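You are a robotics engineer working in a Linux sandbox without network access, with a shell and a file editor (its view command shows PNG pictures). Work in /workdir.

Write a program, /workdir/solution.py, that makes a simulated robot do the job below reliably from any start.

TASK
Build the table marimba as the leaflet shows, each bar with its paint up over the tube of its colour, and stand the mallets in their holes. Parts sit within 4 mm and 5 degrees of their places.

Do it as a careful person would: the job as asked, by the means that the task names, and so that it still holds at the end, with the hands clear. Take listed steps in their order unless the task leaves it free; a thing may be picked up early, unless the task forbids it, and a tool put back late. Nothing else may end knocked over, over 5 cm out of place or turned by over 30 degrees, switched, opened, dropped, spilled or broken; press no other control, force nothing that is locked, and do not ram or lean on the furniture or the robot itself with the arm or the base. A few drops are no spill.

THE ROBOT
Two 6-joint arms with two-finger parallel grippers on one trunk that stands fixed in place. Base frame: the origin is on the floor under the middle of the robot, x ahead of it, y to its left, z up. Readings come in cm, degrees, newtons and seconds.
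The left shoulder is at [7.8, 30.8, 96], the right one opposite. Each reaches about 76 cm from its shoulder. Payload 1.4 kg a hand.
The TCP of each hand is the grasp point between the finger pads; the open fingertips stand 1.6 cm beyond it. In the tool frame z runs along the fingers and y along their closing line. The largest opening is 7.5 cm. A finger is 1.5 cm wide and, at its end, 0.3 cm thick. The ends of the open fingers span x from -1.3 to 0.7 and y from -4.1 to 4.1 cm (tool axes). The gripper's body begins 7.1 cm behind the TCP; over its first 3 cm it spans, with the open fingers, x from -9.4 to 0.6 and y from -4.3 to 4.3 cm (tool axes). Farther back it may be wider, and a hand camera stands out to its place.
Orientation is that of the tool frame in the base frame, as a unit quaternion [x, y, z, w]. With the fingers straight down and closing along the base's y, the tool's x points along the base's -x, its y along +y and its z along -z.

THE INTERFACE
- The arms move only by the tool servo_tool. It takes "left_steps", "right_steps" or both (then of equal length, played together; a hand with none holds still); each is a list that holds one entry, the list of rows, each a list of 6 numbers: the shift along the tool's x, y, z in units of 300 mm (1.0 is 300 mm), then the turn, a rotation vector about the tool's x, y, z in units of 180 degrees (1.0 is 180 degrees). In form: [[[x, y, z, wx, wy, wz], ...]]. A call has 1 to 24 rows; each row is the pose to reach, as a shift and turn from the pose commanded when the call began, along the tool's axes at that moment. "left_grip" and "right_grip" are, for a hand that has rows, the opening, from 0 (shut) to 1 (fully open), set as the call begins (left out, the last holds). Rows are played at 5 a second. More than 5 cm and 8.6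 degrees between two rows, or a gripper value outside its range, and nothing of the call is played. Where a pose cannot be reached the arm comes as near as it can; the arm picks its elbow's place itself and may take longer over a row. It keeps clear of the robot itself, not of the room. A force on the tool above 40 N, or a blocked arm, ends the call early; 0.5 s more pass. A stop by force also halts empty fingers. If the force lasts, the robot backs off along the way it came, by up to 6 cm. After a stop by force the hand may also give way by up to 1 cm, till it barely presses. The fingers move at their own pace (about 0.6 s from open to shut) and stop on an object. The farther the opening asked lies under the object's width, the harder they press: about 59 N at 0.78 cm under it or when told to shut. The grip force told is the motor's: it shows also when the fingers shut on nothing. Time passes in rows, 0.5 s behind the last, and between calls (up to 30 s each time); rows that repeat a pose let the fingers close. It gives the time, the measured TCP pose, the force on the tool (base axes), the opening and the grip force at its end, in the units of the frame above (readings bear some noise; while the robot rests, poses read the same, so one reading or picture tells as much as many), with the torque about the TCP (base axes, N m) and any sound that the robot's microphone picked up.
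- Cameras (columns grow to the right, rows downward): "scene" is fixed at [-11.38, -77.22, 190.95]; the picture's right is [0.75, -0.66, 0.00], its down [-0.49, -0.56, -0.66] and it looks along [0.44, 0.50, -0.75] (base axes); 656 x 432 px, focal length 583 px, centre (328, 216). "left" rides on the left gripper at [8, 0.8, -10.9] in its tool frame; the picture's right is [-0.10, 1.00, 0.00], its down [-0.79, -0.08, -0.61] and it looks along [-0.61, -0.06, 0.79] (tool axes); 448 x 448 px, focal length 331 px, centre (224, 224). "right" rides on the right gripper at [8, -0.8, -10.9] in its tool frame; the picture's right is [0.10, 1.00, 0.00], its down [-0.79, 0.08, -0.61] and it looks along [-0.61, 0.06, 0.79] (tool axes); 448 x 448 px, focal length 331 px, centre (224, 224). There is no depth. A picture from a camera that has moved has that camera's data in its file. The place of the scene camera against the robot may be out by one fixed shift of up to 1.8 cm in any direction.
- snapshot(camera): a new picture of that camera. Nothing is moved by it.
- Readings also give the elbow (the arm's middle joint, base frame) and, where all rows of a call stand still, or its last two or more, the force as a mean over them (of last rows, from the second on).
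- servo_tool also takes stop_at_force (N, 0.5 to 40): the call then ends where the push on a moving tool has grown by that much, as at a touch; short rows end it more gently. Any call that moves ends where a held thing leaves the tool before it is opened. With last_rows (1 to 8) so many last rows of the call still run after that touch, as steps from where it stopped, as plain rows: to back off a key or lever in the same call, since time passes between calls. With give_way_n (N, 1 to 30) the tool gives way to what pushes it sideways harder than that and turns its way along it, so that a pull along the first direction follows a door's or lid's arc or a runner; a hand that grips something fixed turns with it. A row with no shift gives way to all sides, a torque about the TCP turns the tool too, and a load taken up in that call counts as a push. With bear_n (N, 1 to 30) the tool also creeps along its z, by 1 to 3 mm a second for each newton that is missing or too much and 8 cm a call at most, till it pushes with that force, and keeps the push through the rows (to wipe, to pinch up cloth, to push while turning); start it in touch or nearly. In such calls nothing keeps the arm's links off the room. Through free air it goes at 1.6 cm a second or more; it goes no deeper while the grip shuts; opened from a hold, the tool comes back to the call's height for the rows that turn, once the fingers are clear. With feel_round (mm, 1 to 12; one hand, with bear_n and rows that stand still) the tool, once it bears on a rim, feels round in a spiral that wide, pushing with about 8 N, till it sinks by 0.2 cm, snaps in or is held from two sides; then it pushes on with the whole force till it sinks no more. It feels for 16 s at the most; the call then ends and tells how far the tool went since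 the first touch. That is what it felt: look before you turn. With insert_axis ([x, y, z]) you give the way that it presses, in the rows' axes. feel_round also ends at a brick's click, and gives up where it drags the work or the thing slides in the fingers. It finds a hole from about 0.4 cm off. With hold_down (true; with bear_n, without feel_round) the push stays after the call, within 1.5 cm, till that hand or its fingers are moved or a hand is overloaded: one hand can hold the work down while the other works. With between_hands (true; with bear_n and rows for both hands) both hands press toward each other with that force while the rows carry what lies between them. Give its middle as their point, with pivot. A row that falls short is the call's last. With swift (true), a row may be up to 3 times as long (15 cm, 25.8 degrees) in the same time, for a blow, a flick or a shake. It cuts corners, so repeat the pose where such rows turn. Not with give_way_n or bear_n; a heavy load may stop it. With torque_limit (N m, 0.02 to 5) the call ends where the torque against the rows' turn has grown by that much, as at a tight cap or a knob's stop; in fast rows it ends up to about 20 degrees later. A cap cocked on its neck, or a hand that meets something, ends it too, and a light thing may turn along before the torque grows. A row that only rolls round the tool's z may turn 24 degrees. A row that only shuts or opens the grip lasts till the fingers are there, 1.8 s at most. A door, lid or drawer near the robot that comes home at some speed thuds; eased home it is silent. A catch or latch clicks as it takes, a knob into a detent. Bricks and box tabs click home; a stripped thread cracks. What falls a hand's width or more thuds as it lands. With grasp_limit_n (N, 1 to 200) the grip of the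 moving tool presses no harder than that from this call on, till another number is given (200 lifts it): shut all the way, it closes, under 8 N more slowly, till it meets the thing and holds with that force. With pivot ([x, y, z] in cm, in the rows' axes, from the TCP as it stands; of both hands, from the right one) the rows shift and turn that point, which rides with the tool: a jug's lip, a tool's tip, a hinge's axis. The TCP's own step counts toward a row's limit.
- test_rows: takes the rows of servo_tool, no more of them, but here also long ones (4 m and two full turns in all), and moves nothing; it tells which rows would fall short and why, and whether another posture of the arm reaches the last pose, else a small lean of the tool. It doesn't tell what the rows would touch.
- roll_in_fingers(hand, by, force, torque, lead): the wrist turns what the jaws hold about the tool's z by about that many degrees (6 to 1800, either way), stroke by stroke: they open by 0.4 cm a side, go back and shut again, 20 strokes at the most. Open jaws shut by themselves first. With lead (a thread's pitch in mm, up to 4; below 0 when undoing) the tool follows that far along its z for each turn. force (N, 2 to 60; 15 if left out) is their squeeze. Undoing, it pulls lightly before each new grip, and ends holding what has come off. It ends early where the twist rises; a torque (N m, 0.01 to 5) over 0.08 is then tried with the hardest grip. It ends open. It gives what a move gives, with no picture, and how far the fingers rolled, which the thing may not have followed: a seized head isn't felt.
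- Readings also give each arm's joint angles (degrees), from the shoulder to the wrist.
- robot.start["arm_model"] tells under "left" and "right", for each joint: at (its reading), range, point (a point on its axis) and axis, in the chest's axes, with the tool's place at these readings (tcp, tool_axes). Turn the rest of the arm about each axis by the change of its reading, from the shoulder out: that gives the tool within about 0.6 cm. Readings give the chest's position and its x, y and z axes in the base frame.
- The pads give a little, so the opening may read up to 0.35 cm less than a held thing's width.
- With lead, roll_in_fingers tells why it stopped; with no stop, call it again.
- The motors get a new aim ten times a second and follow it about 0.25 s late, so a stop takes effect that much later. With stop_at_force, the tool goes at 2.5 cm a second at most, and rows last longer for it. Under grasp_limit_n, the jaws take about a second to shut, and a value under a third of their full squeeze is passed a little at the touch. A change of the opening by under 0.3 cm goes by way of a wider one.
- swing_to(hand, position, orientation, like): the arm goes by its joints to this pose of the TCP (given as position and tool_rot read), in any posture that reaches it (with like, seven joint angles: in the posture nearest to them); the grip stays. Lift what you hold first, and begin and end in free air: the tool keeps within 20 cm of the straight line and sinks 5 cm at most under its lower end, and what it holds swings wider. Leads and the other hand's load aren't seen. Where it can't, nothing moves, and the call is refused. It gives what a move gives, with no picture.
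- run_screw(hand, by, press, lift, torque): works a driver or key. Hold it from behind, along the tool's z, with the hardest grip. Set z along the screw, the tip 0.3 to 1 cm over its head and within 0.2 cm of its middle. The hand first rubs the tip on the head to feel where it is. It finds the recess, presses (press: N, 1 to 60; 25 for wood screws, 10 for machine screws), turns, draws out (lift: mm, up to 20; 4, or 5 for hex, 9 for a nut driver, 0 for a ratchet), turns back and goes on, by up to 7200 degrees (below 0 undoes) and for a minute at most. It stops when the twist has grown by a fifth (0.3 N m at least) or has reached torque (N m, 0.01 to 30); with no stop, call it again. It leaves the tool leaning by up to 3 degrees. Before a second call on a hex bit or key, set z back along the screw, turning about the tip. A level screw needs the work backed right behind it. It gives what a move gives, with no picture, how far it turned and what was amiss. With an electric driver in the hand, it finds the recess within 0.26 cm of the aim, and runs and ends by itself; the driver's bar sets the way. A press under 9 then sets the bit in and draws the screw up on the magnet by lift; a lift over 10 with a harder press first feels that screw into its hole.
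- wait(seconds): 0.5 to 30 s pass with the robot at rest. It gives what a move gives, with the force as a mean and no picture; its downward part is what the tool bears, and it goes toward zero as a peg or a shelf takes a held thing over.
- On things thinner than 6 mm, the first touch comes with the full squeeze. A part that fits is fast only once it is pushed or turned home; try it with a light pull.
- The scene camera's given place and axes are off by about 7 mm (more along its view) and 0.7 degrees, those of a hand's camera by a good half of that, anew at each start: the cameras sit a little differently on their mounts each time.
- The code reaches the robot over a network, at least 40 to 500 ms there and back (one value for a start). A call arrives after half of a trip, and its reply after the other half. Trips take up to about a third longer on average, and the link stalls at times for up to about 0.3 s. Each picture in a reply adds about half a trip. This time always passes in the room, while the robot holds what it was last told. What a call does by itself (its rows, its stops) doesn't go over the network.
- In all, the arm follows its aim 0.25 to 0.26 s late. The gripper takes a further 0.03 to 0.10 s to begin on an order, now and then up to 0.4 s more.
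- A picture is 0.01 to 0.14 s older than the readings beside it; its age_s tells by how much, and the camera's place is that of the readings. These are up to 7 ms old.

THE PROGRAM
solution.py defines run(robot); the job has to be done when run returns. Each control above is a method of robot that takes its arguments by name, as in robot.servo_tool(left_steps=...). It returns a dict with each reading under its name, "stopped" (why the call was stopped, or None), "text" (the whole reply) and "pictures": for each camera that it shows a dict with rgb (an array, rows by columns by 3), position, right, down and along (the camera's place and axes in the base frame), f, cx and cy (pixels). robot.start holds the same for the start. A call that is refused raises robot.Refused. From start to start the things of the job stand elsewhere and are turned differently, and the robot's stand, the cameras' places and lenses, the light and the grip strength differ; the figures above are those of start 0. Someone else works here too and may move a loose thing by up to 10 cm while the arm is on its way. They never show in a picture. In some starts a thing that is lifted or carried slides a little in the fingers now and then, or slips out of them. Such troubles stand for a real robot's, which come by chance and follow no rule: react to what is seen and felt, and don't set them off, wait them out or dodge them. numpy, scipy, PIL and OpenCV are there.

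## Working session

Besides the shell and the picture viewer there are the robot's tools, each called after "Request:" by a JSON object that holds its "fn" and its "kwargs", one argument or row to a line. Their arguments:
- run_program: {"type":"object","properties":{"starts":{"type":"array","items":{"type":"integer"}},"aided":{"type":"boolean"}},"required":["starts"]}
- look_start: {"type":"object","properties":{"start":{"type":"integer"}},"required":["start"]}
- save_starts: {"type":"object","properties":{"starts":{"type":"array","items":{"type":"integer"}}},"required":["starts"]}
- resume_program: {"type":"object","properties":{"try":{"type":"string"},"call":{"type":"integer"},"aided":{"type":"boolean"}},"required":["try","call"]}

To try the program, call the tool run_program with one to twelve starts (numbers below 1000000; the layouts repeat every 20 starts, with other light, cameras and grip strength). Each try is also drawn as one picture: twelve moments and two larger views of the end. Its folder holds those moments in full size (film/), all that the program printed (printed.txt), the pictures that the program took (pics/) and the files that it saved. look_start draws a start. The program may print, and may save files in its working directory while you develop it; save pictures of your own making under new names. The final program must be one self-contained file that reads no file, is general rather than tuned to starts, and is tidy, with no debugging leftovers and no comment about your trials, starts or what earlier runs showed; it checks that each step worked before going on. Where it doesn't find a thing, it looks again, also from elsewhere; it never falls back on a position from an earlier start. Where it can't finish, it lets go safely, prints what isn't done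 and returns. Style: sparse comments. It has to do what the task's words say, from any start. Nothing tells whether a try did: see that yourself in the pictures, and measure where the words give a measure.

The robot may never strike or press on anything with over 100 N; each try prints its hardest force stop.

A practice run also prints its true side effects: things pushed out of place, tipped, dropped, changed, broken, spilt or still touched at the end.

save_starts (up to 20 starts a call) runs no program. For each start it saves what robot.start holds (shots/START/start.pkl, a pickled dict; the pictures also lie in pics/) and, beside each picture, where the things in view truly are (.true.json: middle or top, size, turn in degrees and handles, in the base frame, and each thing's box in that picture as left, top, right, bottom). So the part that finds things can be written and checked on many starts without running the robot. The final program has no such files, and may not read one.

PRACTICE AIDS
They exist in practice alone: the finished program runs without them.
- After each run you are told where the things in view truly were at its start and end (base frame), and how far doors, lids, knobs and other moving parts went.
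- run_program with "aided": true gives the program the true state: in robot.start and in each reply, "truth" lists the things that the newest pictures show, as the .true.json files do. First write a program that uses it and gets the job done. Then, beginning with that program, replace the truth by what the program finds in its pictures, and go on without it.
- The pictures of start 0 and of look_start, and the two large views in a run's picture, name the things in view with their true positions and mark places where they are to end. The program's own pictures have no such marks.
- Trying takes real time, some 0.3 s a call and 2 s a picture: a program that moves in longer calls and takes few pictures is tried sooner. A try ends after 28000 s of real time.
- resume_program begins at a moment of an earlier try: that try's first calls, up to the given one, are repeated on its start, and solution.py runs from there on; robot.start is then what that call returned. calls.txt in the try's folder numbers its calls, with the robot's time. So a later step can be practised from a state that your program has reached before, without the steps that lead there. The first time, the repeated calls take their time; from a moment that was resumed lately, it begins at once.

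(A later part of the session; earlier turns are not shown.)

```bash
cd /workdir/dev; cat src/b_shapes.py src/d_belief.py
```

```text
# ---------------------------------------------------------------- shapes

PAINTS = ('red', 'orange', 'yellow', 'green', 'teal', 'blue', 'purple', 'white')
SLOT_Y = (3.5 - np.arange(8)) * 4.4
FEET, SHELF_TOP, BOARD_TOP, BOARD_Y, DOWEL_TOP = 0.2, 9.49, 11.18, 20.0, 12.45
DOWEL_X = {1: 5.48, -1: 3.46}
TUBE_HEIGHT = (7.8, 6.95, 6.22, 5.86, 5.21, 4.67, 4.16, 3.92)
COLLAR, COLLAR_RADIUS = 1.4, 1.95
RAIL_TOP, FELT_TOP, PIN_TOP, END_PIN, RAIL_HOLE = 1.6, 1.88, 3.9, 15.42, 20.03
BAR_LENGTH = 19 - 0.8 * np.arange(8)
BAR_WIDTH, BAR_TOP = 3.53, 1.16
MALLET_HALF, MALLET_HEAD, MALLET_LEVEL, MALLET_DEPTH = 9.4, 8.1, 2.3, 3.95
FACES = 14


def ring(radius, z, count, x=0.0, y=0.0):
    a = np.arange(count) * 2 * np.pi / count
    return np.c_[x + radius * np.cos(a), y + radius * np.sin(a), np.full(count, z)]


def corners(x0, x1, y0, y1, z):
    return np.array([[x0, y0, z], [x1, y0, z], [x1, y1, z], [x0, y1, z]], float)


class Solids:
    """Convex bodies, each as its planes and a ball round it."""

    def __init__(self, planes=(), balls=()):
        self.planes, self.balls = np.reshape(planes, (-1, FACES, 4)), np.reshape(balls, (-1, 4))

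    @staticmethod
    def hull(points):
        planes = np.unique(ConvexHull(points).equations.round(5), axis=0)
        assert len(planes) <= FACES
        middle = (points.min(0) + points.max(0)) / 2
        return Solids(np.resize(planes, (FACES, 4)), [*middle, norm(points - middle).max()])

    @staticmethod
    def join(many):
        many = [Solids(), *many]
        return Solids(np.concatenate([s.planes for s in many]), np.concatenate([s.balls for s in many]))

    def moved(self, T, grow=0.0):
        return Solids(self.planes @ inv(T) - [0, 0, 0, grow], np.c_[place(T, self.balls[:, :3]), self.balls[:, 3] + grow])

    def hide(self, points):
        """Which points are hidden from an eye at the origin."""
        centre, radius = self.balls[:, :3], self.balls[:, 3]
        along = unit(points) @ centre.T
        i, k = np.nonzero(((centre ** 2).sum(1) - along ** 2 < radius ** 2) & (along - radius < norm(points)[:, None]))
        rate = (self.planes[k, :, :3] @ points[i, :, None])[..., 0]
        t = -(self.planes[k, :, 3] + 0.03) / np.where(abs(rate) < 1e-9, 1e-9, rate)
        hit = np.where(rate < 0, t, 0).max(1, initial=0) < np.where(rate >= 0, t, 1).min(1, initial=1)
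        return np.bincount(i[hit], minlength=len(points)) > 0

    def tops(self, points):
        """The height of the highest body over each point (x, y), or 0."""
        top = np.zeros(len(points))
        for planes, ball in zip(self.planes, self.balls):
            i = np.nonzero(norm(points - ball[:2]) < ball[3])[0]
            rate = np.where(abs(planes[:, Z]) < 1e-6, 1e-6, planes[:, Z])
            z = -(points[i] @ planes[:, :2].T + planes[:, 3]) / rate
            high, low = np.where(rate > 0, z, 99).min(1), np.where(rate < 0, z, -99).max(1)
            top[i] = np.maximum(top[i], high * (high > low))
        return top

    def distance(self, points, radii, most=3.0):
        """The least gap between the bodies and each set of balls in a stack."""
        flat = points.reshape(-1, 3)
        radii = np.broadcast_to(radii, points.shape[:-1]).ravel()
        gap = np.full(len(flat), most)
        low, high = flat.min(0), flat.max(0)
        for planes, ball in zip(self.planes, self.balls):
            if norm(ball[:3] - np.clip(ball[:3], low, high)) < ball[3] + radii.max() + most:
                i = np.nonzero(((flat - ball[:3]) ** 2).sum(1) < (ball[3] + radii + most) ** 2)[0]
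                gap[i] = np.minimum(gap[i], (planes[:, :3] @ flat[i].T + planes[:, 3:]).max(0) - radii[i])
        return gap.reshape(points.shape[:-1]).min(-1)


class Shape:
    """What a thing shows (edges, round outlines, coloured spots), the room that it fills, and its holes or tip (probes)."""

    def __init__(self):
        self.edges, self.rods, self.balls, self.probes = np.zeros((0, 2, 3)), [], [], []
        self.spots, self.colours = np.zeros((0, 3)), np.zeros(0, str)
        self.solids, self.fences, self.skin = Solids(), Solids(), np.zeros((0, 3))

    def path(self, points, closed=True, step=0.25):
        points = np.asarray(points, float)
        for a, b in list(zip(points, np.roll(points, -1, 0)))[:None if closed else -1]:
            n = max(1, round(norm(b - a) / step))
            middles = a + np.outer((np.arange(n) + 0.5) / n, b - a)
            self.edges = np.r_[self.edges, np.stack([middles, np.tile((b - a) / n, (n, 1))], 1)]

    def circle(self, radius, z, count=32, x=0.0, y=0.0):
        self.path(ring(radius / np.cos(np.pi / count), z, count, x, y), step=9)

    def fill(self, points, opaque=True):
        if opaque:
            self.solids = Solids.join([self.solids, Solids.hull(points)])
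        self.fences = Solids.join([self.fences, Solids.hull(points)])
        self.skin = np.r_[self.skin, points]

    def prism(self, base, height, step=0.25):
        top = base + [0, 0, height]
        self.fill(np.r_[base, top])
        self.path(base, step=step)
        self.path(top, step=step)
        for a, b in zip(base, top):
            self.path([a, b], False)

    def rod(self, radius, z0, z1, x=0.0, y=0.0, opaque=None):
        count = max(3, round((z1 - z0) / 0.3))
        self.rods += [(x, y, z0 + (z1 - z0) * (k + 0.5) / count, radius, (z1 - z0) / count) for k in range(count)]
        if opaque is not None:
            self.fill(np.r_[ring(radius, z0, 12, x, y), ring(radius, z1, 12, x, y)], opaque)

    def paint(self, colour, points):
        self.spots, self.colours = np.r_[self.spots, points], np.r_[self.colours, [colour] * len(points)]

    def outline(self, eye):
        """Edge points and the step along the edge at each, as seen from the eye."""
        found = [self.edges]
        if self.rods:
            rods = np.array(self.rods)
            to_eye = (eye - rods[:, :3]) * [1, 1, 0]
            c = np.minimum(rods[:, 3] / norm(to_eye), 1)[:, None]
            for side in (1, -1):
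                out = c * unit(to_eye) + side * np.sqrt(1 - c * c) * np.cross([0, 0, 1], unit(to_eye))
                found.append(np.stack([rods[:, :3] + rods[:, 3:4] * out, rods[:, 4:] * [0, 0, side]], 1))
        for centre, radius in self.balls:
            c, to_eye = radius / norm(eye - centre), unit(eye - centre)
            u = unit(np.cross(to_eye, [0.3, 0.5, 0.8]))
            out = ring(radius * np.sqrt(max(1 - c * c, 0)), 0, 32) @ [u, np.cross(to_eye, u), to_eye]
            found.append(np.stack([centre + c * radius * to_eye + out, np.cross(to_eye, out) * np.pi / 16], 1))
        return np.moveaxis(np.concatenate(found), 1, 0)


def frame_shape():
    s = Shape()
    for side, half in ((1, 7.6), (-1, 5.63)):
        s.prism(corners(-half, half, side * 19, side * 21, FEET), BOARD_TOP - FEET, 0.35)
        s.circle(0.55, BOARD_TOP, 16, 0, side * BOARD_Y)
        for x in (DOWEL_X[side], -DOWEL_X[side]):
            s.rod(0.3, BOARD_TOP, DOWEL_TOP - 0.3, x, side * BOARD_Y)
            s.fill(np.r_[ring(0.35, BOARD_TOP, 4, x, side * BOARD_Y), ring(0.35, DOWEL_TOP, 4, x, side * BOARD_Y)], False)
        s.paint('wood', [[-half, side * BOARD_Y, z] for z in (2, 5, 8, 10)])
    s.prism(corners(-2.8, 2.8, -19, 19, SHELF_TOP - 0.96), 0.96, 0.5)
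    s.prism(corners(-4.96, 4.96, -19, 19, FEET), 1.35, 0.6)
    front = np.array([[1, 0, 0, 0], [-0.05, 1, 0, 0], [0, 0, 1, 0], [-6.36, 0, 0, 1]]).T
    s.prism(place(front, corners(0, 0.95, -19, 19, 7.39)), 3.06, 0.5)
    for k, y in enumerate(SLOT_Y):
        s.circle(1.725 - 0.048 * k, SHELF_TOP, 32, 0, y)
        diamond = np.array([[0, 1.58, 0], [0, 0, 1.03], [0, -1.58, 0], [0, 0, -1.03]])
        s.path(place(front, diamond + [0, y, 8.79]), step=0.35)
        s.paint(PAINTS[k], place(front, diamond * 0.35 + [0, y, 8.79]))
        s.paint('wood', [[-3.5, y, FEET + 1.35]])
    return s


def tube_shape(k):
    s, top = Shape(), TUBE_HEIGHT[k]
    for radius, z in ((COLLAR_RADIUS, top), (1.375 - 0.05 * k, top), (COLLAR_RADIUS, top - COLLAR), (1.57 - 0.05 * k, 0)):
        s.circle(radius, z)
    s.probes.append([0, 0, 0])
    s.rod(COLLAR_RADIUS, top - COLLAR, top, opaque=True)
    s.rod(1.69 - 0.05 * k, 0.2, top - COLLAR, opaque=True)
    s.paint(PAINTS[k], np.r_[ring(1.65 - 0.025 * k, top, 10), ring(COLLAR_RADIUS, top - 0.6, 10)])
    s.paint('bamboo', np.r_[ring(1.69 - 0.05 * k, (top - COLLAR) / 2, 6), ring(1.69 - 0.05 * k, 0.7, 6), ring(0.8, 0, 3), [[0, 0, top]]])
    return s


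def rail_shape(sides=(1, -1)):
    s, reach = Shape(), np.array([-(-1 in sides), 1 in sides])
    s.prism(corners(-0.7, 0.7, *21.3 * reach, 0), RAIL_TOP, 0.4)
    s.prism(corners(-0.5, 0.5, *18 * reach, RAIL_TOP), FELT_TOP - RAIL_TOP, 0.5)
    for side in sides:
        s.circle(0.33, RAIL_TOP, 12, 0, side * RAIL_HOLE)
        s.paint('wood', [[x, side * y, RAIL_TOP] for x in (-0.45, 0.45) for y in (18.6, 19.3, 20.8)])
        s.probes.append([0, side * RAIL_HOLE, 0])
        for y in side * SLOT_Y[:4] * END_PIN / SLOT_Y[0]:
            s.rod(0.15, FELT_TOP, PIN_TOP - 0.2, 0, y)
            s.fill(np.r_[ring(0.2, FELT_TOP, 4, 0, y), ring(0.2, PIN_TOP, 4, 0, y)], False)
            s.paint('felt', [[0, y - 1.4, FELT_TOP], [0, y + 1.4, FELT_TOP]])
    return s


def bar_shape(k):
    s, half, w = Shape(), BAR_LENGTH[k] / 2, BAR_WIDTH / 2
    s.prism(corners(-half, half, -w, w, 0), BAR_TOP)
    for side in (1, -1):
        s.path([[side * (half - 2.4), -w, BAR_TOP], [side * (half - 2.4), w, BAR_TOP]], False)
        s.circle(0.28, BAR_TOP, 10, side * 0.556 * half)
        s.probes.append([side * 0.556 * half, 0, 0])
        s.paint(PAINTS[k], corners(side * (half - 1.8), side * (half - 0.6), -1.1, 1.1, BAR_TOP))
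        s.paint('rosewood', np.r_[corners(side * (half - 3.1), side * 1.5, -1.1, 1.1, BAR_TOP),
                                  corners(side * (half - 0.8), side * 2.5, -1.1, 1.1, 0)])
    return s


def mallet_shape():
    s = Shape()
    s.rod(0.5, 0.4 - MALLET_HALF, MALLET_HEAD - 1.2, opaque=True)
    s.probes.append([0, 0, -MALLET_HALF])
    s.balls = [(np.array([0, 0, MALLET_HEAD]), 1.25), (np.array([0, 0, 0.5 - MALLET_HALF]), 0.5)]
    s.fill(np.r_[ring(1.2, MALLET_HEAD, 6), [[0, 0, MALLET_HEAD - 1.2], [0, 0, MALLET_HEAD + 1.2]]])
    s.paint('rubber', np.r_[ring(1.2, MALLET_HEAD, 8), ring(0.85, MALLET_HEAD + 0.85, 6), ring(0.85, MALLET_HEAD - 0.85, 6)])
    s.paint('beech', np.concatenate([ring(0.5, z, 4) for z in (-8.5, -7, -3, 0, 3, 6.3)]))
    return s


def rest_shape():
    s = Shape()
    s.prism(corners(-6.9, 6.9, -1.6, 1.6, 0), 0.4)
    for x, y in itertools.product((-5.5, 5.5), (-1.05, 1.05)):
        s.prism(corners(x - 0.5, x + 0.5, y - 0.5, y + 0.5, 0.4), 2.2)
    s.paint('beech', np.r_[corners(-5.5, 5.5, -1.05, 1.05, 2.6), corners(-3, 3, -1.2, 1.2, 0.4)])
    return s


FINGER = np.array([[0.84, 2.27, -5.5], [0.57, 0.75, -1.15], [0.55, 0.27, 1.6], [0.47, 0.02, 1.6], [-0.55, 0.02, 1.6],
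                   [-1.68, 0.01, 0.37], [-3.1, 0.1, -1.33], [-6.1, 0.09, -3.83],
                   [0.6, 0.2, -5.5], [-7.5, 0.1, -5.5], [-7.5, 2.2, -5.5], [-0.55, 0.25, 1.6]])


def finger_shape(opening):
    s = Shape()
    for side in (1, -1):
        f = (FINGER + [0, opening / 2, 0]) * [1, side, 1]
        s.fill(f[[1, 2, 3, 4, 5, 6, 8, 11]])
        s.fill(f[[0, 1, 6, 7, 8, 9, 10]])
        s.path(f[:8], False, 0.12)
    s.fill(np.r_[corners(-9.4, 0.9, -4.6, 4.6, -5.6), corners(-9.4, 0.9, -4.6, 4.6, -13)])
    return s


# ---------------------------------------------------------------- what is where

class Belief:
    """A Kalman filter over the errors of the arms, the cameras and the things."""

    def __init__(self):
        self.nodes, self.P = [], np.zeros((0, 0))

    def add(self, node):
        self.nodes.append(node)
        self.P = np.pad(self.P, (0, 6))
        return slice(len(self.P) - 6, len(self.P))

    def fade(self, slot, keep, noise):
        self.P[slot] *= keep
        self.P[:, slot] *= keep
        self.P[slot, slot] += noise

    def link(self, thing, camera):
        """How the errors bear on the thing's pose as the camera sees it, and the doubt about that pose."""
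        A = adjoint(inv(thing.world())) @ (thing.jacobian() - camera.jacobian())
        return A, A @ self.P @ A.T + spread(0.02, 0.12)

    def learn(self, A, doubt, fit):
        gain = self.P @ A.T @ np.linalg.inv(doubt)
        self.P = self.P - gain @ (doubt - fit.doubt) @ gain.T
        self.P = (self.P + self.P.T) / 2
        change = gain @ fit.twist
        for node in self.nodes:
            node.correct(change[node.slot])


def spread(move, rotate):
    return np.diag(np.r_[np.broadcast_to(move, 3), np.broadcast_to(rotate, 3)] ** 2.0)


class Node:
    """A pose that rides on another one."""

    def __init__(self, belief, parent, T, noise):
        self.belief, self.slot = belief, belief.add(self)
        self.attach(parent, T, noise)

    def attach(self, parent, T, noise):
        self.parent, self.T = parent, T
        self.belief.fade(self.slot, 0, noise)

    def loosen(self, noise):
        self.belief.fade(self.slot, 1, noise)

    def world(self):
        return self.parent.world() @ self.T if self.parent else self.T

    def jacobian(self):
        J = self.parent.jacobian() if self.parent else np.zeros((6, len(self.belief.P)))
        J[:, self.slot] = adjoint(self.world())
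        return J

    def correct(self, change):
        self.T = self.T @ exp(change)


class Joints:
    """The tool's pose by the joint readings, their unknown offsets and the play of the first joint."""
    PLAY = 0.17

    def __init__(self, belief, base, q):
        self.belief, self.slot, self.base, self.q = belief, belief.add(self), base, q
        self.offset, self.play = np.zeros(6), 0.0
        belief.fade(self.slot, 0, np.diag([0.7, 0.8, 1.0, 2.5, 2.5, 2.5]) ** 2)

    def move(self, q):
        self.play = np.clip(self.play - (q[0] - self.q[0]), -self.PLAY, self.PLAY)
        self.q = q

    def true(self):
        return self.q + self.offset + [self.play, 0, 0, 0, 0, 0]

    def world(self):
        return forward(self.base, self.true())

    def jacobian(self):
        J = np.zeros((6, len(self.belief.P)))
        J[:, self.slot] = np.array([adjoint(T)[:, 3 + a] for T, a in zip(joint_frames(self.base, self.true()), JOINT_AXES)]).T
        return J

    def correct(self, change):
        self.offset = self.offset + change


class Thing(Node):
    def __init__(self, belief, kind, number, shape):
        super().__init__(belief, None, np.eye(4), 0)
        self.kind, self.number, self.shape = kind, number, shape
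        self.name = f'{PAINTS[number]} {kind}' if kind in ('tube', 'bar') else kind
        self.found, self.fallen, self.match = False, False, 0.0

    def level_doubt(self, move, rotate):
        """Doubts that are given along the parent's axes, in the thing's own."""
        axes = np.kron(np.eye(2), self.T[:3, :3]) * [1, 1, 1, 1, 1, self.kind not in ('tube', 'mallet')]
        return axes.T @ spread(move, rotate) @ axes

    def set_on(self, parent, T, move, rotate):
        self.T, self.found = T, True
        self.attach(parent, T, self.level_doubt(move, rotate))

    def slide(self, move, rotate):
        """It may have slid in the fingers that hold it."""
        A = adjoint(inv(self.T))
        self.loosen(A @ spread(move, rotate) @ A.T)

    def nudge(self, move, rotate):
        """It may have slid on what it stands on."""
        self.loosen(self.level_doubt((move, move, 0), (0, 0, rotate)))
```

```bash
cd /workdir/dev; cat src/a_geo.py src/e_arm.py hooks.py x_drop.py x_m1.py
```

```text
"""Builds the table marimba in the leaflet's order: tubes, rails, bars, mallets.

Lengths are in cm and angles in degrees. Poses are 4 x 4 matrices, or stacks of them.
"""
import itertools
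from collections import namedtuple
from contextlib import suppress
from functools import partial

import cv2
import numpy as np
from scipy.spatial import ConvexHull
from scipy.spatial.transform import Rotation

X, Y, Z = 0, 1, 2
RAD = np.pi / 180
RANDOM = np.random.default_rng(1)


# ---------------------------------------------------------------- poses

def shift(x=0.0, y=0.0, z=0.0):
    p = np.stack(np.broadcast_arrays(x, y, z), -1)
    T = np.zeros(p.shape[:-1] + (4, 4)) + np.eye(4)
    T[..., :3, 3] = p
    return T


def turn(axis, degrees):
    a, i, j = np.radians(degrees), (axis + 1) % 3, (axis + 2) % 3
    T = np.zeros(np.shape(a) + (4, 4)) + np.eye(4)
    T[..., i, i] = T[..., j, j] = np.cos(a)
    T[..., j, i], T[..., i, j] = np.sin(a), -np.sin(a)
    return T


def pose(rotation, position):
    T = shift(*np.moveaxis(np.asarray(position, float), -1, 0))
    T[..., :3, :3] = rotation.as_matrix()
    return T


def inv(T):
    return np.linalg.inv(T)


def place(T, points):
    return np.asarray(points, float) @ np.swapaxes(T[..., :3, :3], -1, -2) + (T[..., None, :3, 3] if T.ndim > 2 else T[:3, 3])


def exp(twist):
    return pose(Rotation.from_rotvec(twist[..., 3:] * RAD), twist[..., :3])


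def log(T):
    return np.concatenate([T[..., :3, 3], Rotation.from_matrix(T[..., :3, :3]).as_rotvec() / RAD], -1)


def adjoint(T):
    R = T[:3, :3]
    return np.block([[R, np.cross(T[:3, 3], R.T).T * RAD], [np.zeros((3, 3)), R]])


def norm(v):
    return np.linalg.norm(v, axis=-1)


def unit(v):
    return v / np.maximum(norm(v), 1e-9)[..., None]


def yaw_of(T):
    return np.arctan2(T[..., Y, X], T[..., X, X]) / RAD


def lean_of(T):
    return np.arccos(np.clip(T[..., Z, Z], -1, 1)) / RAD


def between(A, B, steps):
    """Poses on the straight way from A to B, at the fractions in steps."""
    return A @ exp(np.outer(steps, log(inv(A) @ B)))


def grid(*axes):
    return [a.ravel() for a in np.meshgrid(*axes, indexing='ij')]


DOWN = turn(Y, 180)


def reaching(heading, tilt):
    """Tool attitude with level jaws, the fingers leaning from straight down toward the heading."""
    return turn(Z, heading) @ turn(Y, -np.asarray(tilt, float)) @ DOWN


# ---------------------------------------------------------------- arm kinematics

UPPER, FORE, WRIST = 26.4, 25.22, 7.4
TOOL = DOWN @ shift(4.4, 0, 16.63)
JOINT_AXES = (Z, Y, Y, Y, X, Z)
JOINT_LOW = np.array([-100, -40, 0, -74, -88, -118])
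JOINT_HIGH = np.array([100, 118, 160, 101, 88, 118])
LINKS = (np.eye(4), shift(x=2), shift(z=UPPER), shift(z=FORE), DOWN @ shift(z=-WRIST), np.eye(4))


def joint_frames(base, q):
    frames, T = [], base
    for k, axis in enumerate(JOINT_AXES):
        T = T @ LINKS[k] @ turn(axis, q[..., k])
        frames.append(T)
    return frames + [T @ TOOL]


def forward(base, q):
    return joint_frames(base, q)[-1]


def inverse(base, T):
    """Joint angles for a tool pose, and the room left to the nearest limit (below 0: out of reach)."""
    W = inv(base) @ T @ inv(TOOL)
    yaw = np.arctan2(W[..., Y, 3], W[..., X, 3]) / RAD
    W = turn(Z, -yaw) @ W
    swing = -np.arcsin(np.clip(W[..., Y, Z], -1, 1)) / RAD
    pitch = np.arctan2(-W[..., X, Z], -W[..., Z, Z]) % (2 * np.pi)
    roll = np.arctan2(W[..., Y, X], W[..., Y, Y]) / RAD
    out, up = W[..., X, 3] - 2 - WRIST * np.sin(pitch), W[..., Z, 3] - WRIST * np.cos(pitch)
    span = np.hypot(out, up)
    bend = np.arccos(np.clip((span ** 2 - UPPER ** 2 - FORE ** 2) / (2 * UPPER * FORE), -1, 1))
    lift = np.arctan2(out, up) - np.arctan2(FORE * np.sin(bend), UPPER + FORE * np.cos(bend))
    q = np.stack([yaw, lift / RAD, bend / RAD, (pitch - lift - bend) / RAD, swing, roll], -1)
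    return q, np.minimum(np.minimum(q - JOINT_LOW, JOINT_HIGH - q)[..., [0, 1, 3, 4, 5]].min(-1),
                         np.minimum(5 * (UPPER + FORE - span), JOINT_HIGH[2] - q[..., 2]))


# ---------------------------------------------------------------- arms

FULL_OPENING = 7.5
MOUNT_TURN = {1: (-28.47, -31.36, 91.82), -1: (-30.58, -27.7, 81.12)}
DRAG = np.array([0.28, 1.0, 0.47, 0.45, 0.36, 0.32])  # joint friction: how far each joint trails its command
STIFFNESS = np.array([140, 140, 140, 17.5, 17.5, 17.5])  # N cm for each degree
SAG = np.array([0, 0.1, 0.2, 0, 0, 0])
PART_WEIGHT = 0.35


def camera_pose(picture):
    return pose(Rotation.from_matrix(np.c_[picture['right'], picture['down'], picture['along']]), picture['position'])


def tool_pose(reply, name):
    return pose(Rotation.from_quat(reply[name + '_tool_rot']), reply[name + '_position'])


def camera_mount(side):
    return exp(np.r_[8, 0.8 * side, -10.9, MOUNT_TURN[side]])


def hand_balls(opening, side):
    """Balls (x, y, z, radius) that fill the hand, in the tool's frame."""
    edges = [(0, 1, 4), (1, 2, 5), (3, 8, 8), (4, 5, 3), (5, 7, 5), (11, 10, 6), (0, 10, 4)]
    finger = np.concatenate([np.linspace(FINGER[a], FINGER[b], n) for a, b, n in edges]) + [0, opening / 2, 0]
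    body = np.c_[tuple(grid([-0.9, -4.4, -7.9], [-2.9, 0, 2.9], [-7.8, -11]))]
    camera = place(camera_mount(side), np.c_[tuple(grid([-1.4, 0, 1.4], [-1.4, 1.4], [-0.6, -1.7]))])
    parts = ((np.r_[finger, finger * [1, -1, 1]], 0), (body, 1.9), (camera, 1.2),
             ([[5.5, 0.4 * side, -12], [2.5, 0, -12]], 1.5), ([[-4.4, 0, -15.5]], 4.2))
    return np.concatenate([np.c_[points, np.full(len(points), radius)] for points, radius in parts])


class Arm:
    def __init__(self, belief, start, name):
        self.name, self.side = name, 1 if name == 'left' else -1
        self.base = shift(6, 30 * self.side, 96)
        self.command = tool_pose(start, name)
        self.mount = camera_mount(self.side)
        self.joints = Joints(belief, self.base, inverse(self.base, self.command)[0])
        self.hand = Node(belief, self.joints, np.eye(4), spread(0.2, 0.3))
        self.camera = Node(belief, self.hand, self.mount, spread(0.4, 0.3))
        self.held, self.fingers_seen, self.lead, self.gain = None, 0, np.zeros(6), 0.3
        self.read(start)

    def read(self, reply):
        self.opening, self.force = reply[self.name + '_width'], np.array(reply[self.name + '_force'])
        self.moved_to(tool_pose(reply, self.name))

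    def moved_to(self, reading):
        """Takes a new reading. What the offsets don't explain is known less well the farther the arm went."""
        q = inverse(self.base, reading)[0]
        way = abs(q - self.joints.q).max()
        keep = np.exp(-way / 30 - min(way, 0.5) / 25)
        self.joints.move(q)
        self.hand.T = exp(keep * log(self.hand.T))
        self.hand.belief.fade(self.hand.slot, keep, (1 - keep ** 2) * spread(0.2, 0.3))

    def pose(self):
        return self.hand.world()

    def solve(self, T):
        """True joint angles for true hand poses, and the room to the limits of the motors."""
        q, room = inverse(self.base, T @ inv(self.hand.T))
        motor = q - self.joints.offset
        room = np.minimum(room, np.minimum(motor - JOINT_LOW, JOINT_HIGH - motor)[..., [0, 1, 3, 4, 5]].min(-1))
        return q, room

    def at(self, q):
        return forward(self.base, q) @ self.hand.T

    def balls(self, T, opening=None):
        """Centres and radii of the balls that fill the arm at a stack of hand poses."""
        hand = hand_balls(self.opening if opening is None else opening, self.side)
        frames = joint_frames(self.base, self.solve(T)[0])
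        elbow, wrist, swivel = (frames[k][..., :3, 3] for k in (2, 3, 4))
        links = [swivel, (swivel + wrist) / 2] + [wrist + (elbow - wrist) * t for t in np.linspace(0, 1, 6)]
        return np.concatenate([place(T, hand[:, :3]), np.stack(links, -2)], -2), np.r_[hand[:, 3], [4.2] * len(links)]

    def trim(self, q):
        """Rows are relative: a steady miss of the aim means that the robot's command differs from the one noted here."""
        miss = log(inv(forward(self.base, q)) @ self.joints.world())
        self.command = self.command @ exp(self.gain * np.clip(miss, -1.5, 1.5))
        self.gain = max(0.6 * self.gain, 0.2)

    def strain(self, q, push):
        """How far the joints' commands must lie beyond the joints for the fingertips to push with a force."""
        *frames, tool = joint_frames(self.base, q)
        tip = place(tool, [0, 0, 1.6])
        return np.array([np.cross(tip - T[:3, 3], push) @ T[:3, axis] for T, axis in zip(frames, JOINT_AXES)]) / STIFFNESS

    def commands(self, path, push):
        """Tool poses to command for a path of true joint angles. Each joint's command leads it by its friction."""
        way, true, play = [], self.joints.true(), np.array([self.joints.play, 0, 0, 0, 0, 0])
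        push = np.add(push, [0, 0, PART_WEIGHT if self.held else 0])
        for q in path:
            going = abs(q - true) > 0.04
            self.lead, true = np.where(going, np.sign(q - true), self.lead), np.where(going, q, true)
            play[0] = -Joints.PLAY * self.lead[0] if going[0] else play[0]
            way.append(true - self.joints.offset - play - SAG + self.lead * DRAG + self.strain(q, push))
        return forward(self.base, np.maximum(way + way[-1:], np.where(np.arange(6) == 2, 4, -999)))
# ================= development hooks (not part of the final program)
import pickle as _pk, time as _tm, os as _os, traceback as _tb
np.set_printoptions(suppress=True, precision=2, linewidth=220)
DEV = dict(calls=0, pics=0, t=0, f=None)
def say(*a):
    if DEV['f'] is None: DEV['f'] = open('log.txt', 'a', buffering=1)
    print(f"[{DEV['calls']} t={DEV['t']:.0f}]", *a, file=DEV['f'])
def get_state(w):
    ix = {id(n): k for k, n in enumerate(w.belief.nodes)}
    def enc(v): return ('node', ix[id(v)]) if id(v) in ix else ('val', v)
    def st(o): return {k: enc(v) for k, v in o.__dict__.items() if k not in ('belief', 'shape', 'slot')}
    return _pk.dumps(dict(P=w.belief.P, nodes=[st(n) for n in w.belief.nodes], arms=[st(a) for a in w.arms], extra={k: getattr(w, k) for k in ('tints', 'region') if hasattr(w, k)}))
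def set_state(w, s):
    s = _pk.loads(s); n = len(s['P']); w.belief.P[:] = 0; w.belief.P[:n, :n] = s['P']
    for o, d in list(zip(w.belief.nodes, s['nodes'])) + list(zip(w.arms, s['arms'])):
        for k, (kind, v) in d.items(): setattr(o, k, w.belief.nodes[v] if kind == 'node' else v)
    w.__dict__.update(s['extra'])
class Spy:
    def __init__(s, robot): s.r = robot; s.start = robot.start; s.Refused = robot.Refused; s.last = None
    def __getattr__(s, name):
        def call(**kw):
            r = getattr(s.r, name)(**kw); DEV['calls'] += 1; DEV['t'] = r.get('t', DEV['t']); s.last = r
            if name == 'snapshot': DEV['pic'] = r['pictures'][kw['camera']]; DEV['truth'] = r.get('truth')
            else:
                DEV['reply'] = r
                for l in r['text'].split('\n'):
                    if l and not (l.startswith(('t:', 'left_', 'right_', 'chest')) or 'joints allow' in l): say('   >>', l)
            return r
        return call
_digest, _measure, _seek, _fit, _follow = World.digest, World.measure, World.seek, View.fit, Rig.follow
def _f(s, shape, T, doubt, others, seeded=False):
    f = _fit(s, shape, T, doubt, others, seeded); s.__dict__.setdefault('fits', []).append((shape, T, f, seeded)); return f
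View.fit = _f
def fits_text(w, view, seen):
    names = {id(t.shape): ('+' if t in seen else '-') + t.name for t in w.things + w.rail_ends}
    return ' | '.join(f"{'?' * sd}{names.get(id(s), 'fing')} {f.length:.0f} e{f.edges:.2f} c{f.colour:.1f}/{f.paint:.1f}/{f.spots} s{f.surprise:.0f}" for s, T, f, sd in view.__dict__.get('fits', []) if f and (not sd or f.edges > .5))
def _d(w, arm, view, wanted):
    if DEV.get('offline'): return _digest(w, arm, view, wanted)
    _os.makedirs('st', exist_ok=True); n = DEV['pics']; DEV['pics'] += 1; before = get_state(w); t0 = _tm.process_time(); p0 = arm.pose()
    seen = _digest(w, arm, view, wanted)
    pic = dict(DEV.get('pic') or w.robot.start['pictures'][arm.name]); pic['rgb'] = cv2.imencode('.png', pic['rgb'])[1]
    _pk.dump(dict(before=before, after=get_state(w), arm=arm.name, pic=pic, wanted=[w.things.index(t) for t in wanted], seen=[(w.things + w.rail_ends).index(t) for t in seen], truth=DEV.get('truth'), calls=DEV['calls']), open(f'st/{n}.pkl', 'wb'))
    say(f'PIC {n} {arm.name} at', arm.pose()[:3, 3], 'corr', log(inv(p0) @ arm.pose()), f'{_tm.process_time() - t0:.1f}s', fits_text(w, view, seen))
    return seen
World.digest = _d
def _fo(w, paths, grips=None, **o):
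    q0 = {a: a.joints.true() for a in paths}
    ok = False
    try: _follow(w, paths, grips, **o); ok = True
    finally: _mv(w, paths, q0, ok)
def _mv(w, paths, q0, ok):
    for a, p in paths.items():
        g = a.at(p[-1]); last = p[-1] - (p[-2] if len(p) > 1 else q0[a])
        say(f'mv {a.name} n={len(p)} to', g[:3, 3], 'err', a.pose()[:3, 3] - g[:3, 3], 'dq', a.joints.true() - p[-1], 'last', last, 'F', a.force, 'w', a.opening, '' if ok else 'SHORT')
Rig.follow = _fo
_play = Rig.play
def _pp(w, moves, grips=None):
    rec = {a.name: dict(q0=a.joints.q.copy(), c0=inverse(a.base, a.command)[0], c=inverse(a.base, m)[0], held=a.held and a.held.name, call=DEV['calls']) for a, m in moves.items()}
    ok = _play(w, moves, grips)
    for a in moves: rec[a.name].update(q1=a.joints.q.copy(), ok=ok, F=a.force, grip=bool(grips))
    if not DEV.get('offline'): _pk.dump(rec, open('moves.pkl', 'ab'))
    return ok
Rig.play = _pp
def checkpoint(w, tag):
    _os.makedirs('ck', exist_ok=True); _pk.dump(get_state(w), open(f"ck/{DEV['calls']}.pkl", 'wb')); say('CHECKPOINT', DEV['calls'], tag)
def resume(w, folder):
    """restores the checkpoint whose arm readings match robot.start"""
    import glob
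    best = None
    for f in glob.glob(folder + '/ck/*.pkl'):
        s = _pk.load(open(f, 'rb')); set_state(w, s)
        d = sum(abs(a.joints.q - inverse(a.base, tool_pose(w.robot.start, a.name))[0]).sum() for a in w.arms)
        if best is None or d < best[0]: best = (d, f, s)
    set_state(w, best[2]); DEV['calls'] = int(_os.path.basename(best[1])[:-4]); say('RESUMED', best[:2])
    for a in w.arms: a.read(w.robot.start)
def listing(w):
    for t in w.things:
        T = t.world(); say('   ', t.name, t.found, T[:3, 3], 'yaw %.1f' % yaw_of(T))
    for a in w.arms: say('   ', a.name, 'off', a.joints.offset, 'cam', log(inv(a.mount) @ a.camera.T), 'sd', np.sqrt(np.diag(a.hand.belief.P)[a.joints.slot]))
    say('    table', w.table.T[2, 3])
def traced(cls, name, show=lambda *a, **k: ''):
    f = getattr(cls, name)
    def g(w, *a, **k):
        say(name.upper(), show(*a, **k))
        try: return f(w, *a, **k)
        except Trouble as e:
            if not hasattr(e, 'told'): e.told = 1; say('TROUBLE', e, [f'{x.name}:{x.lineno}' for x in _tb.extract_tb(e.__traceback__) if x.name != 'g'])
            raise
    setattr(cls, name, g)
def _pl(p): return f'{p.arm.name} score {p.score:.2f} tilt {180 - lean_of(p.hold):.0f} hold {p.hold[:3, 3]} goal {p.goal[:3, 3]} yaw {yaw_of(p.goal):.0f}'
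traced(Builder, 'fit_in', lambda t, ps, seat: f'{t.name} at {t.world()[:3, 3]} ' + ' & '.join(map(_pl, ps)))
traced(Builder, 'set_down', lambda t, p: f'{t.name} at {t.world()[:3, 3]} yaw {yaw_of(t.world()):.0f} ' + _pl(p))
traced(Builder, 'drag', lambda t, s: f'{t.name} at {t.world()[:3, 3]} yaw {yaw_of(t.world()):.0f} score {s.score:.2f} n {len(s.path)} push {s.push[2]} tilt {180 - lean_of(s.path[0]):.0f} q {s.arm.solve(t.world() @ s.path[0])[0].round()} -> {(t.world() @ s.passes[-1])[:2, 3]} {yaw_of(t.world() @ s.passes[-1]):.0f}')
traced(Builder, 'search', lambda t: t.name)
traced(Builder, 'look_over'); traced(Builder, 'recover')
_adv = Builder.advance
def _a(w, *a):
    checkpoint(w, 'advance')
    try: return _adv(w, *a)
    except Trouble as e:
        if not hasattr(e, 'told'): say('TROUBLE', e)
        raise
Builder.advance = _a
_run = run
def run(robot):
    try: _run(Spy(robot))
    except Exception: say(_tb.format_exc()); print(_tb.format_exc()[-300:])
import random as _rn, re as _re
START = int(_re.search(r'start(\d+)', _os.getcwd()).group(1)); _R = _rn.Random(START * 7 + SEED)
DROPPED, SKIP = [], []
def _truth(w, name):
    r = w.robot.r.snapshot(camera='scene'); DEV['calls'] += 1
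    key = name.split()[0] + ('-rimmed' if 'tube' in name else '-tipped') if ' ' in name else name
    say('TRUTH', [t for t in r.get('truth', []) if key in str(t.get('name', t))])
_carry = Hands.carry
def _c(w, arms, goal):
    thing = w.load; kinds, p = MODE(START)
    if thing in DROPPED or thing.kind not in kinds or _R.random() > p: return _carry(w, arms, goal)
    DROPPED.append(thing); follow = w.follow
    def cut(paths, grips=None, **o):
        del w.follow
        n = len(next(iter(paths.values()))); k = _R.randint(min(3, n - 1), n - 1)
        w.follow({a: q[:k] for a, q in paths.items()})
        say('DROP', thing.name, k, n, arms[0].held.world()[:3, 3])
        w.follow({a: q[k:k + 3] for a, q in paths.items()}, {a: WIDTHS[thing.kind] + 1.5 for a in paths})
        w.grip({a: 0 for a in paths}); _truth(w, thing.name)
        raise Trouble('dropped on purpose')
    w.follow = cut
    try: return _carry(w, arms, goal)
    finally: w.__dict__.pop('follow', None)
Hands.carry = _c
_steps = Builder.steps
def _s(w):
    last = {'tube': 2, 'rail': 4, 'bar': 6, 'mallet': 7}[MODE(START)[0][-1]]
    return [[(s, [t for t in ts if t not in SKIP]) for s, ts in step] for step in _steps(w)[:last]]
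Builder.steps = _s
Builder.look_over = lambda w: None
_work = Builder.work
def _w(w):
    for _ in range(4):
        try: return _work(w)
        except Trouble as e:
            bad = [t for t in DROPPED if t not in SKIP and t in w.undone()]
            say('GIVEUP', [t.name for t in bad], e)
            if not bad or bad[-1].kind == 'rail': raise
            SKIP.append(bad[-1]); bad[-1].fallen = False; w.doubted = []
            if any(a.held for a in w.arms): w.finish()
Builder.work = _w
SEED = 1
def MODE(k): return (('tube',), 1.0) if k < 17 else (('bar', 'mallet'), 0.7)
```

View /workdir/start0/pics/000_scene.png

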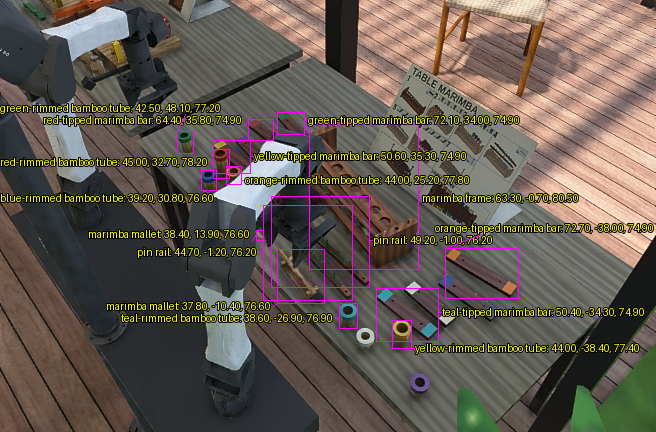

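```bash
cd /workdir/dev; cat fake.py; cat fs0.py fs1.py; cat q0.py; cat ed.py build.py
```

```text
"""fake.py K..: the job's logic on a kinematic stand-in"""
exec(open('/workdir/dev/off.py').read().split("if __name__=='__main__':\n    print")[0])
LOG=[]
def say(*a):
    s=' '.join(map(str,a))
    if s.split()[0] in ('FIT_IN','SET_DOWN','DRAG','TROUBLE','RECOVER'): LOG.append(s)
def checkpoint(*a): pass
Joints.PLAY=0
class Fake(Builder):
    def follow(self,paths,grips=None,push=None):
        for a,p in paths.items(): a.joints.q=p[-1].copy()
        if grips: self.grip(grips,False)
    def grip(self,grips,still=True):
        for a,g in grips.items(): a.opening=WIDTHS[self.load.kind]-.1 if g==0 and still and self.load else g
    def look(self,arm,wanted=()):
        for t in wanted: t.found=True
        for t in self.known(): t.match=1
        return self.known()
    def expect_frame(self,seen): pass
    def look_over(self): pass
    def lower(self,arms,seat,heights,pace,press=0,offsets=(0,0)): Builder.lower(self,arms,seat,heights-.3*bool(press),pace,0,offsets)
    def drag(self,bar,s):
        if s.push[2]<-3: s=s._replace(passes=s.passes[:2])
        Builder.drag(self,bar,s)
def filled(k,seed=0):
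    w=world_of(k,Fake); rng=np.random.default_rng(k+seed); fx,fy=w.frame.T[:2,3]
    for i,ref,dx in ((4,None,-12.5),(2,None,-12.5),(7,4,6.6),(5,4,13.2),(6,2,6.6),(0,2,13.2)):
        if not w.bars[i].found:
            x,y=(fx+dx,fy+35*(1 if i==2 else -1)) if ref is None else w.bars[ref].T[:2,3]+[dx,rng.uniform(-3,3)]
            w.bars[i].set_on(w.table,shift(x,y)@turn(Z,90+rng.uniform(-5,5)),0,0)
    for t in w.tubes:
        if not t.found: t.set_on(w.frame,seat_of('tube',t.number).pose,0,0)
    w.region=ConvexHull(np.concatenate([place(t.world(),t.shape.skin)[:,:2] for t in w.known()]+[[[fx-27,fy-50],[fx-27,fy+50]]])).equations
    return w
if __name__=='__main__':
    for k in [int(x) for x in sys.argv[1:] if x[0]!='-']:
        w=filled(k); LOG.clear(); t0=time.time(); end='ok'
        try:
            w.draw_in()
            if '-a' not in sys.argv:
                for t in w.tubes+w.rails: t.set_on(w.frame,seat_of(t.kind,t.number).pose,0,0)
            w.work(); end=[t.name for s in w.steps() for _,t in w.open_seats(s)] or 'ok'
        except Exception as e: end=repr(e)
        if '-v' in sys.argv: print('\n'.join(' '.join(l.split())[:190] for l in LOG[:45]))
        short=lambda l:{'FIT_IN':'+','SET_DOWN':'>','DRAG':'~','TROUBLE':'!','RECOVER':'R'}[l.split()[0]]+(l.split()+[''])[1][:3]+(l.split('score ')[1][1:3] if 'score' in l and l[0]!='D' else '')
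        print(k,f'{time.time()-t0:.0f}s',end,' '.join(map(short,LOG[:45])),flush=True)
exec(open('/workdir/dev/pv.py').read().split("if __name__")[0])
import os
w=Builder(_r); cases=[]
def key(t): return t.name.split()[0]+('-rimmed' if t.kind=='tube' else '-tipped') if ' ' in t.name else t.name
for run in sorted(glob.glob('/workdir/runs/023_*')):
    N=len(os.listdir(run+'/st')); dup=set()
    for n in range(N):
        d=pickle.load(open(f'{run}/st/{n}.pkl','rb'))
        if len(d['wanted'])!=1: continue
        set_state(w,d['before']); t=w.things[d['wanted'][0]]
        if not t.fallen or t.found or t.kind not in('tube','bar'): continue
        tr=[x for x in d['truth'] or [] if key(t) in x['name']]
        a=w.arms[d['arm']=='right']; sig=(t.name,tuple((a.pose()[:3,3]/3).round()),tr and tuple(np.round(tr[0]['centre'])).__str__())
        if sig.__str__() in dup: continue
        dup.add(sig.__str__())
        cases.append(dict(run=run.split('/')[-1],n=n,i=d['wanted'][0],tr=tr[0] if tr else None,many=len(d['truth'] or [])))
pickle.dump(cases,open('/workdir/tmp/cases.pkl','wb')); print(len(cases),sum(c['tr'] is not None for c in cases),max(c['many'] for c in cases)); print([c for c in cases if c['tr']][0])
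"""fs1.py [all]: single-picture search on the logged cases"""
exec(open('/workdir/dev/pv.py').read().split("if __name__")[0])
cases=pickle.load(open('/workdir/tmp/cases.pkl','rb'))
def middle(t): return place(t.world(),[0,0,(TUBE_HEIGHT[t.number] if t.kind=='tube' else BAR_TOP)/2])
def one(c):
    w,a,v,d=load(c['run'],c['n'],'before'); t=w.things[c['i']]; t0=time.time()
    seen=w.digest(a,v,[t]); ok=t in seen
    T=None
    r=dict(c,name=t.name,ok=ok,dt=time.time()-t0,txt=' | '.join(x for x in fits_text(w,v,seen).split(' | ') if t.name in x))
    if c['tr']:
        p=place(inv(a.camera.world()),c['tr']['centre']); r.update(dist=norm(p),px=v.project(p),free=bool(v.shows(p) and v.free[v.index(p)]))
        if ok: r.update(err=norm(middle(t)-c['tr']['centre']),dtilt=lean_of(t.world())-c['tr']['tilt'])
    elif ok: r.update(at=middle(t))
    return r
if __name__=='__main__':
    from multiprocessing import Pool
    R=Pool(2).map(one,[c for c in cases if c['tr'] or 'all' in sys.argv]); pickle.dump(R,open('/workdir/tmp/res.pkl','wb'))
    V=[r for r in R if r['tr'] and r['free']]
    good=[r for r in V if r['ok'] and r['err']<1.2 and abs(r['dtilt'])<15]; bad=[r for r in R if r['ok'] and not any(r is g for g in good)]
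    print('visible',len(V),'good',len(good),'wrong',len(bad),'missed',sum(not r['ok'] for r in V),'time',np.mean([r['dt'] for r in R]))
    if '-v' in sys.argv:
        for r in R:
            if (r['ok'] or r['tr'] and r['free']) and not any(r is g for g in good): print(r['run'][9:],r['n'],r['name'],r['tr'] and r['tr']['tilt'],'d%.0f'%r.get('dist',0),'ERR %.1f %.0f'%(r['err'],r['dtilt']) if 'err' in r else r.get('at',''),r['txt'].replace(r['name'],'').replace('?','')[:110])
import sys,pickle,time,glob
exec(open('/workdir/dev/m.py').read()); exec(open('/workdir/dev/hooks.py').read()); DEV['offline']=True
def say(*a): print(*a)
class R: pass
_r=R(); _r.start=pickle.load(open('/workdir/shots/0/start.pkl','rb'))
def ck(run,n):
    w=Builder(_r); set_state(w,pickle.load(open(f'/workdir/runs/{run}/ck/{n}.pkl','rb'))); return w
def sub(f,a,b,n=1):
    import glob
    f=glob.glob(f'/workdir/dev/src/{f}*')[0] if len(f)==1 else '/workdir/dev/'+f
    s=open(f).read(); assert a in s,(f,a); open(f,'w').write(s.replace(a,b,n))
def cut(f,a,b,new):
    """replaces from a up to (not including) b"""
    import glob
    f=glob.glob(f'/workdir/dev/src/{f}*')[0] if len(f)==1 else '/workdir/dev/'+f
    s=open(f).read(); i=s.index(a); j=s.index(b,i+1) if b else len(s); open(f,'w').write(s[:i]+new+s[j:])
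import glob,sys,re
def source(): return ''.join(open(f).read() for f in sorted(glob.glob('/workdir/dev/src/[a-z]_*.py')))
open('/workdir/dev/m.py','w').write(source())
if len(sys.argv)>1:
    s=source()
    if sys.argv[1]!='final': s+='\n\n'+open('/workdir/dev/hooks.py').read()+'\n\n'+''.join(open('/workdir/dev/'+f).read() for f in sys.argv[1:] if f!='dev')
    else: s=re.sub(r'(?m)^ *(say|listing)\(.*\n','',s)
    open('/workdir/solution.py','w').write(s)
```

```bash
cd /workdir/dev; cat dr.py; python dr.py 023 | cut -c1-200 | head -70
```

```text
import sys,glob,re,ast
for d in sorted(glob.glob(f'/workdir/runs/{sys.argv[1]}*')):
    L=open(d+'/log.txt').read().split('\n'); print('==',d.split('/')[-1])
    gave=' '.join(l for l in L if 'GIVEUP' in l)
    for i,l in enumerate(L):
        m=re.match(r'\[(\d+) t=\d+\] DROP (.*?) (\d+) (\d+) \[(.*)\]',l)
        if m:
            p=[float(x) for x in m.group(5).split()]
            tr=next(x for x in L[i:] if 'TRUTH' in x); tr=ast.literal_eval(tr[tr.index('TRUTH')+6:])
            pic=next((re.search(r'PIC (\d+)',x).group(1) for x in L[i:] if ' PIC ' in x),'')
            print(f"  {m.group(1):>4} p{pic:<3} {m.group(2):12} {m.group(3):>2}/{m.group(4):2} at ({p[0]:.0f},{p[1]:.0f}) h{p[2]-74.3:.0f} ->",' '.join(f"({t['centre'][0]:.0f},{t['centre'][1]:.0f},{t['centre'][2]-74.3:.1f}) tilt{t['tilt']}" for t in tr),'FAIL' if m.group(2) in gave else '')
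== 023_start11
    42 p18  red tube      4/17 at (45,37) h14 -> (46,41,1.9) tilt88 
    87 p34  green tube   11/22 at (56,31) h16 -> (53,31,2.8) tilt81 
   156 p59  orange tube   3/14 at (46,25) h12 -> (49,30,2.6) tilt70 
   241 p90  yellow tube  15/21 at (64,-9) h15 -> (63,-10,12.6) tilt0 
   288 p107 white tube    6/16 at (43,-32) h16 ->  FAIL
   347 p130 purple tube  18/20 at (61,-12) h15 -> (62,-13,10.7) tilt56 FAIL
   489 p190 teal tube    11/16 at (57,-13) h16 -> (58,-14,12.0) tilt43 
   717 p283 blue tube    10/21 at (53,21) h16 -> (57,15,1.8) tilt80 FAIL
== 023_start12
    30 p15  orange tube  12/14 at (63,10) h14 -> (63,9,13.0) tilt0 
    78 p32  green tube   13/23 at (60,25) h16 -> (68,32,2.9) tilt180 FAIL
   240 p102 yellow tube   9/21 at (57,-28) h15 -> (52,-27,1.8) tilt86 FAIL
   399 p172 red tube     15/16 at (65,11) h14 -> (63,13,11.4) tilt75 
   471 p198 white tube    8/15 at (49,-28) h18 ->  
   538 p222 purple tube  15/20 at (61,-24) h17 ->  FAIL
   560 p229 teal tube    11/13 at (62,-9) h13 -> (63,-11,10.9) tilt73 FAIL
   600 p243 blue tube    24/28 at (62,-8) h17 -> (64,-5,10.7) tilt61 
== 023_start14
    41 p18  red tube      6/17 at (49,34) h16 -> (48,36,2.6) tilt73 
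   105 p42  green tube   10/22 at (57,34) h15 -> (57,34,4.1) tilt0 FAIL
   249 p96  yellow tube   5/21 at (48,-36) h14 -> (49,-36,4.3) tilt0 
   295 p112 orange tube   9/14 at (58,16) h15 -> (62,17,11.6) tilt54 
   378 p143 white tube   14/16 at (62,-16) h15 ->  
   454 p172 purple tube  18/21 at (62,-15) h15 ->  
   503 p190 teal tube    14/15 at (63,-3) h12 -> (71,5,1.7) tilt83 FAIL
   662 p260 blue tube     9/22 at (53,26) h16 -> (54,27,2.2) tilt63 FAIL
== 023_start15
    42 p21  red tube     10/16 at (57,28) h18 -> (74,29,2.9) tilt85 
   105 p44  orange tube  11/13 at (62,14) h14 -> (64,7,11.1) tilt90 
   196 p78  green tube    4/23 at (46,49) h14 -> (65,51,1.8) tilt85 FAIL
   417 p170 white tube    9/19 at (50,-31) h20 ->  
   514 p204 purple tube  17/23 at (65,-22) h18 ->  
   559 p220 teal tube     7/16 at (53,-20) h15 -> (62,-34,2.5) tilt104 
== 023_start17
   308 p134 yellow bar    9/23 at (51,35) h21 -> (50,34,0.6) tilt0 
   449 p186 teal bar     17/33 at (44,-29) h7 -> (42,-30,0.6) tilt0 
   500 p204 white bar     6/15 at (54,-35) h4 ->  
   528 p212 blue bar     11/21 at (55,-35) h6 -> (53,-33,1.7) tilt9 
   605 p238 orange bar    8/29 at (47,8) h24 -> (49,9,0.6) tilt0 
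   789 p307 mallet        7/31 at (33,-0) h22 -> (33,0,-73.1) tilt88 FAIL
== 023_start18
== 023_start19
   313 p135 yellow bar    6/14 at (48,32) h17 -> (49,32,0.6) tilt0 
   390 p162 red bar      14/17 at (59,19) h19 -> (59,18,13.7) tilt0 
   505 p203 orange bar   18/26 at (42,-11) h24 -> (43,-11,0.6) tilt0 
== 023_start20
   313 p138 yellow bar    3/26 at (47,34) h10 -> (47,35,0.6) tilt0 
   357 p152 purple bar   33/38 at (46,28) h14 ->  FAIL
   385 p160 red bar      17/19 at (65,14) h18 -> (65,12,14.8) tilt138 FAIL
   467 p193 white bar    11/28 at (50,-31) h8 ->  FAIL
   518 p211 blue bar      3/15 at (60,-44) h4 -> (60,-43,0.6) tilt0 FAIL
   566 p227 orange bar   24/40 at (49,-18) h28 -> (45,-14,0.6) tilt180 FAIL
   603 p240 green bar     7/18 at (68,32) h19 -> (68,32,0.6) tilt0 
== 023_start8
    31 p15  orange tube  12/15 at (57,27) h16 -> (57,26,13.0) tilt0 
    80 p33  green tube   10/24 at (51,51) h15 -> (52,51,4.1) tilt0 
   232 p95  red tube     10/17 at (52,42) h16 -> (53,41,5.1) tilt0 
   278 p111 yellow tube  16/21 at (56,10) h15 -> (54,13,10.9) tilt84 FAIL
   366 p143 teal tube     9/17 at (46,-4) h15 -> (49,-4,2.4) tilt65 FAIL
   391 p151 white tube   14/15 at (58,-2) h14 ->  FAIL
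   504 p196 blue tube    14/22 at (55,25) h17 -> (53,26,11.1) tilt31 
   550 p212 purple tube   6/19 at (44,-27) h16 ->  
== 023_start9
    30 p15  red tube     13/17 at (62,21) h17 -> (62,23,4.0) tilt2 
    82 p33  green tube   20/22 at (64,5) h13 -> (64,9,11.1) tilt99 FAIL
   219 p89  yellow tube   3/22 at (45,-38) h11 -> (53,-40,2.6) tilt104 
   341 p134 orange tube   7/14 at (53,20) h15 -> (54,24,2.3) tilt77 
   431 p165 white tube   15/16 at (63,-15) h14 ->  
   482 p184 purple tube   9/21 at (56,-41) h16 ->  FAIL
```

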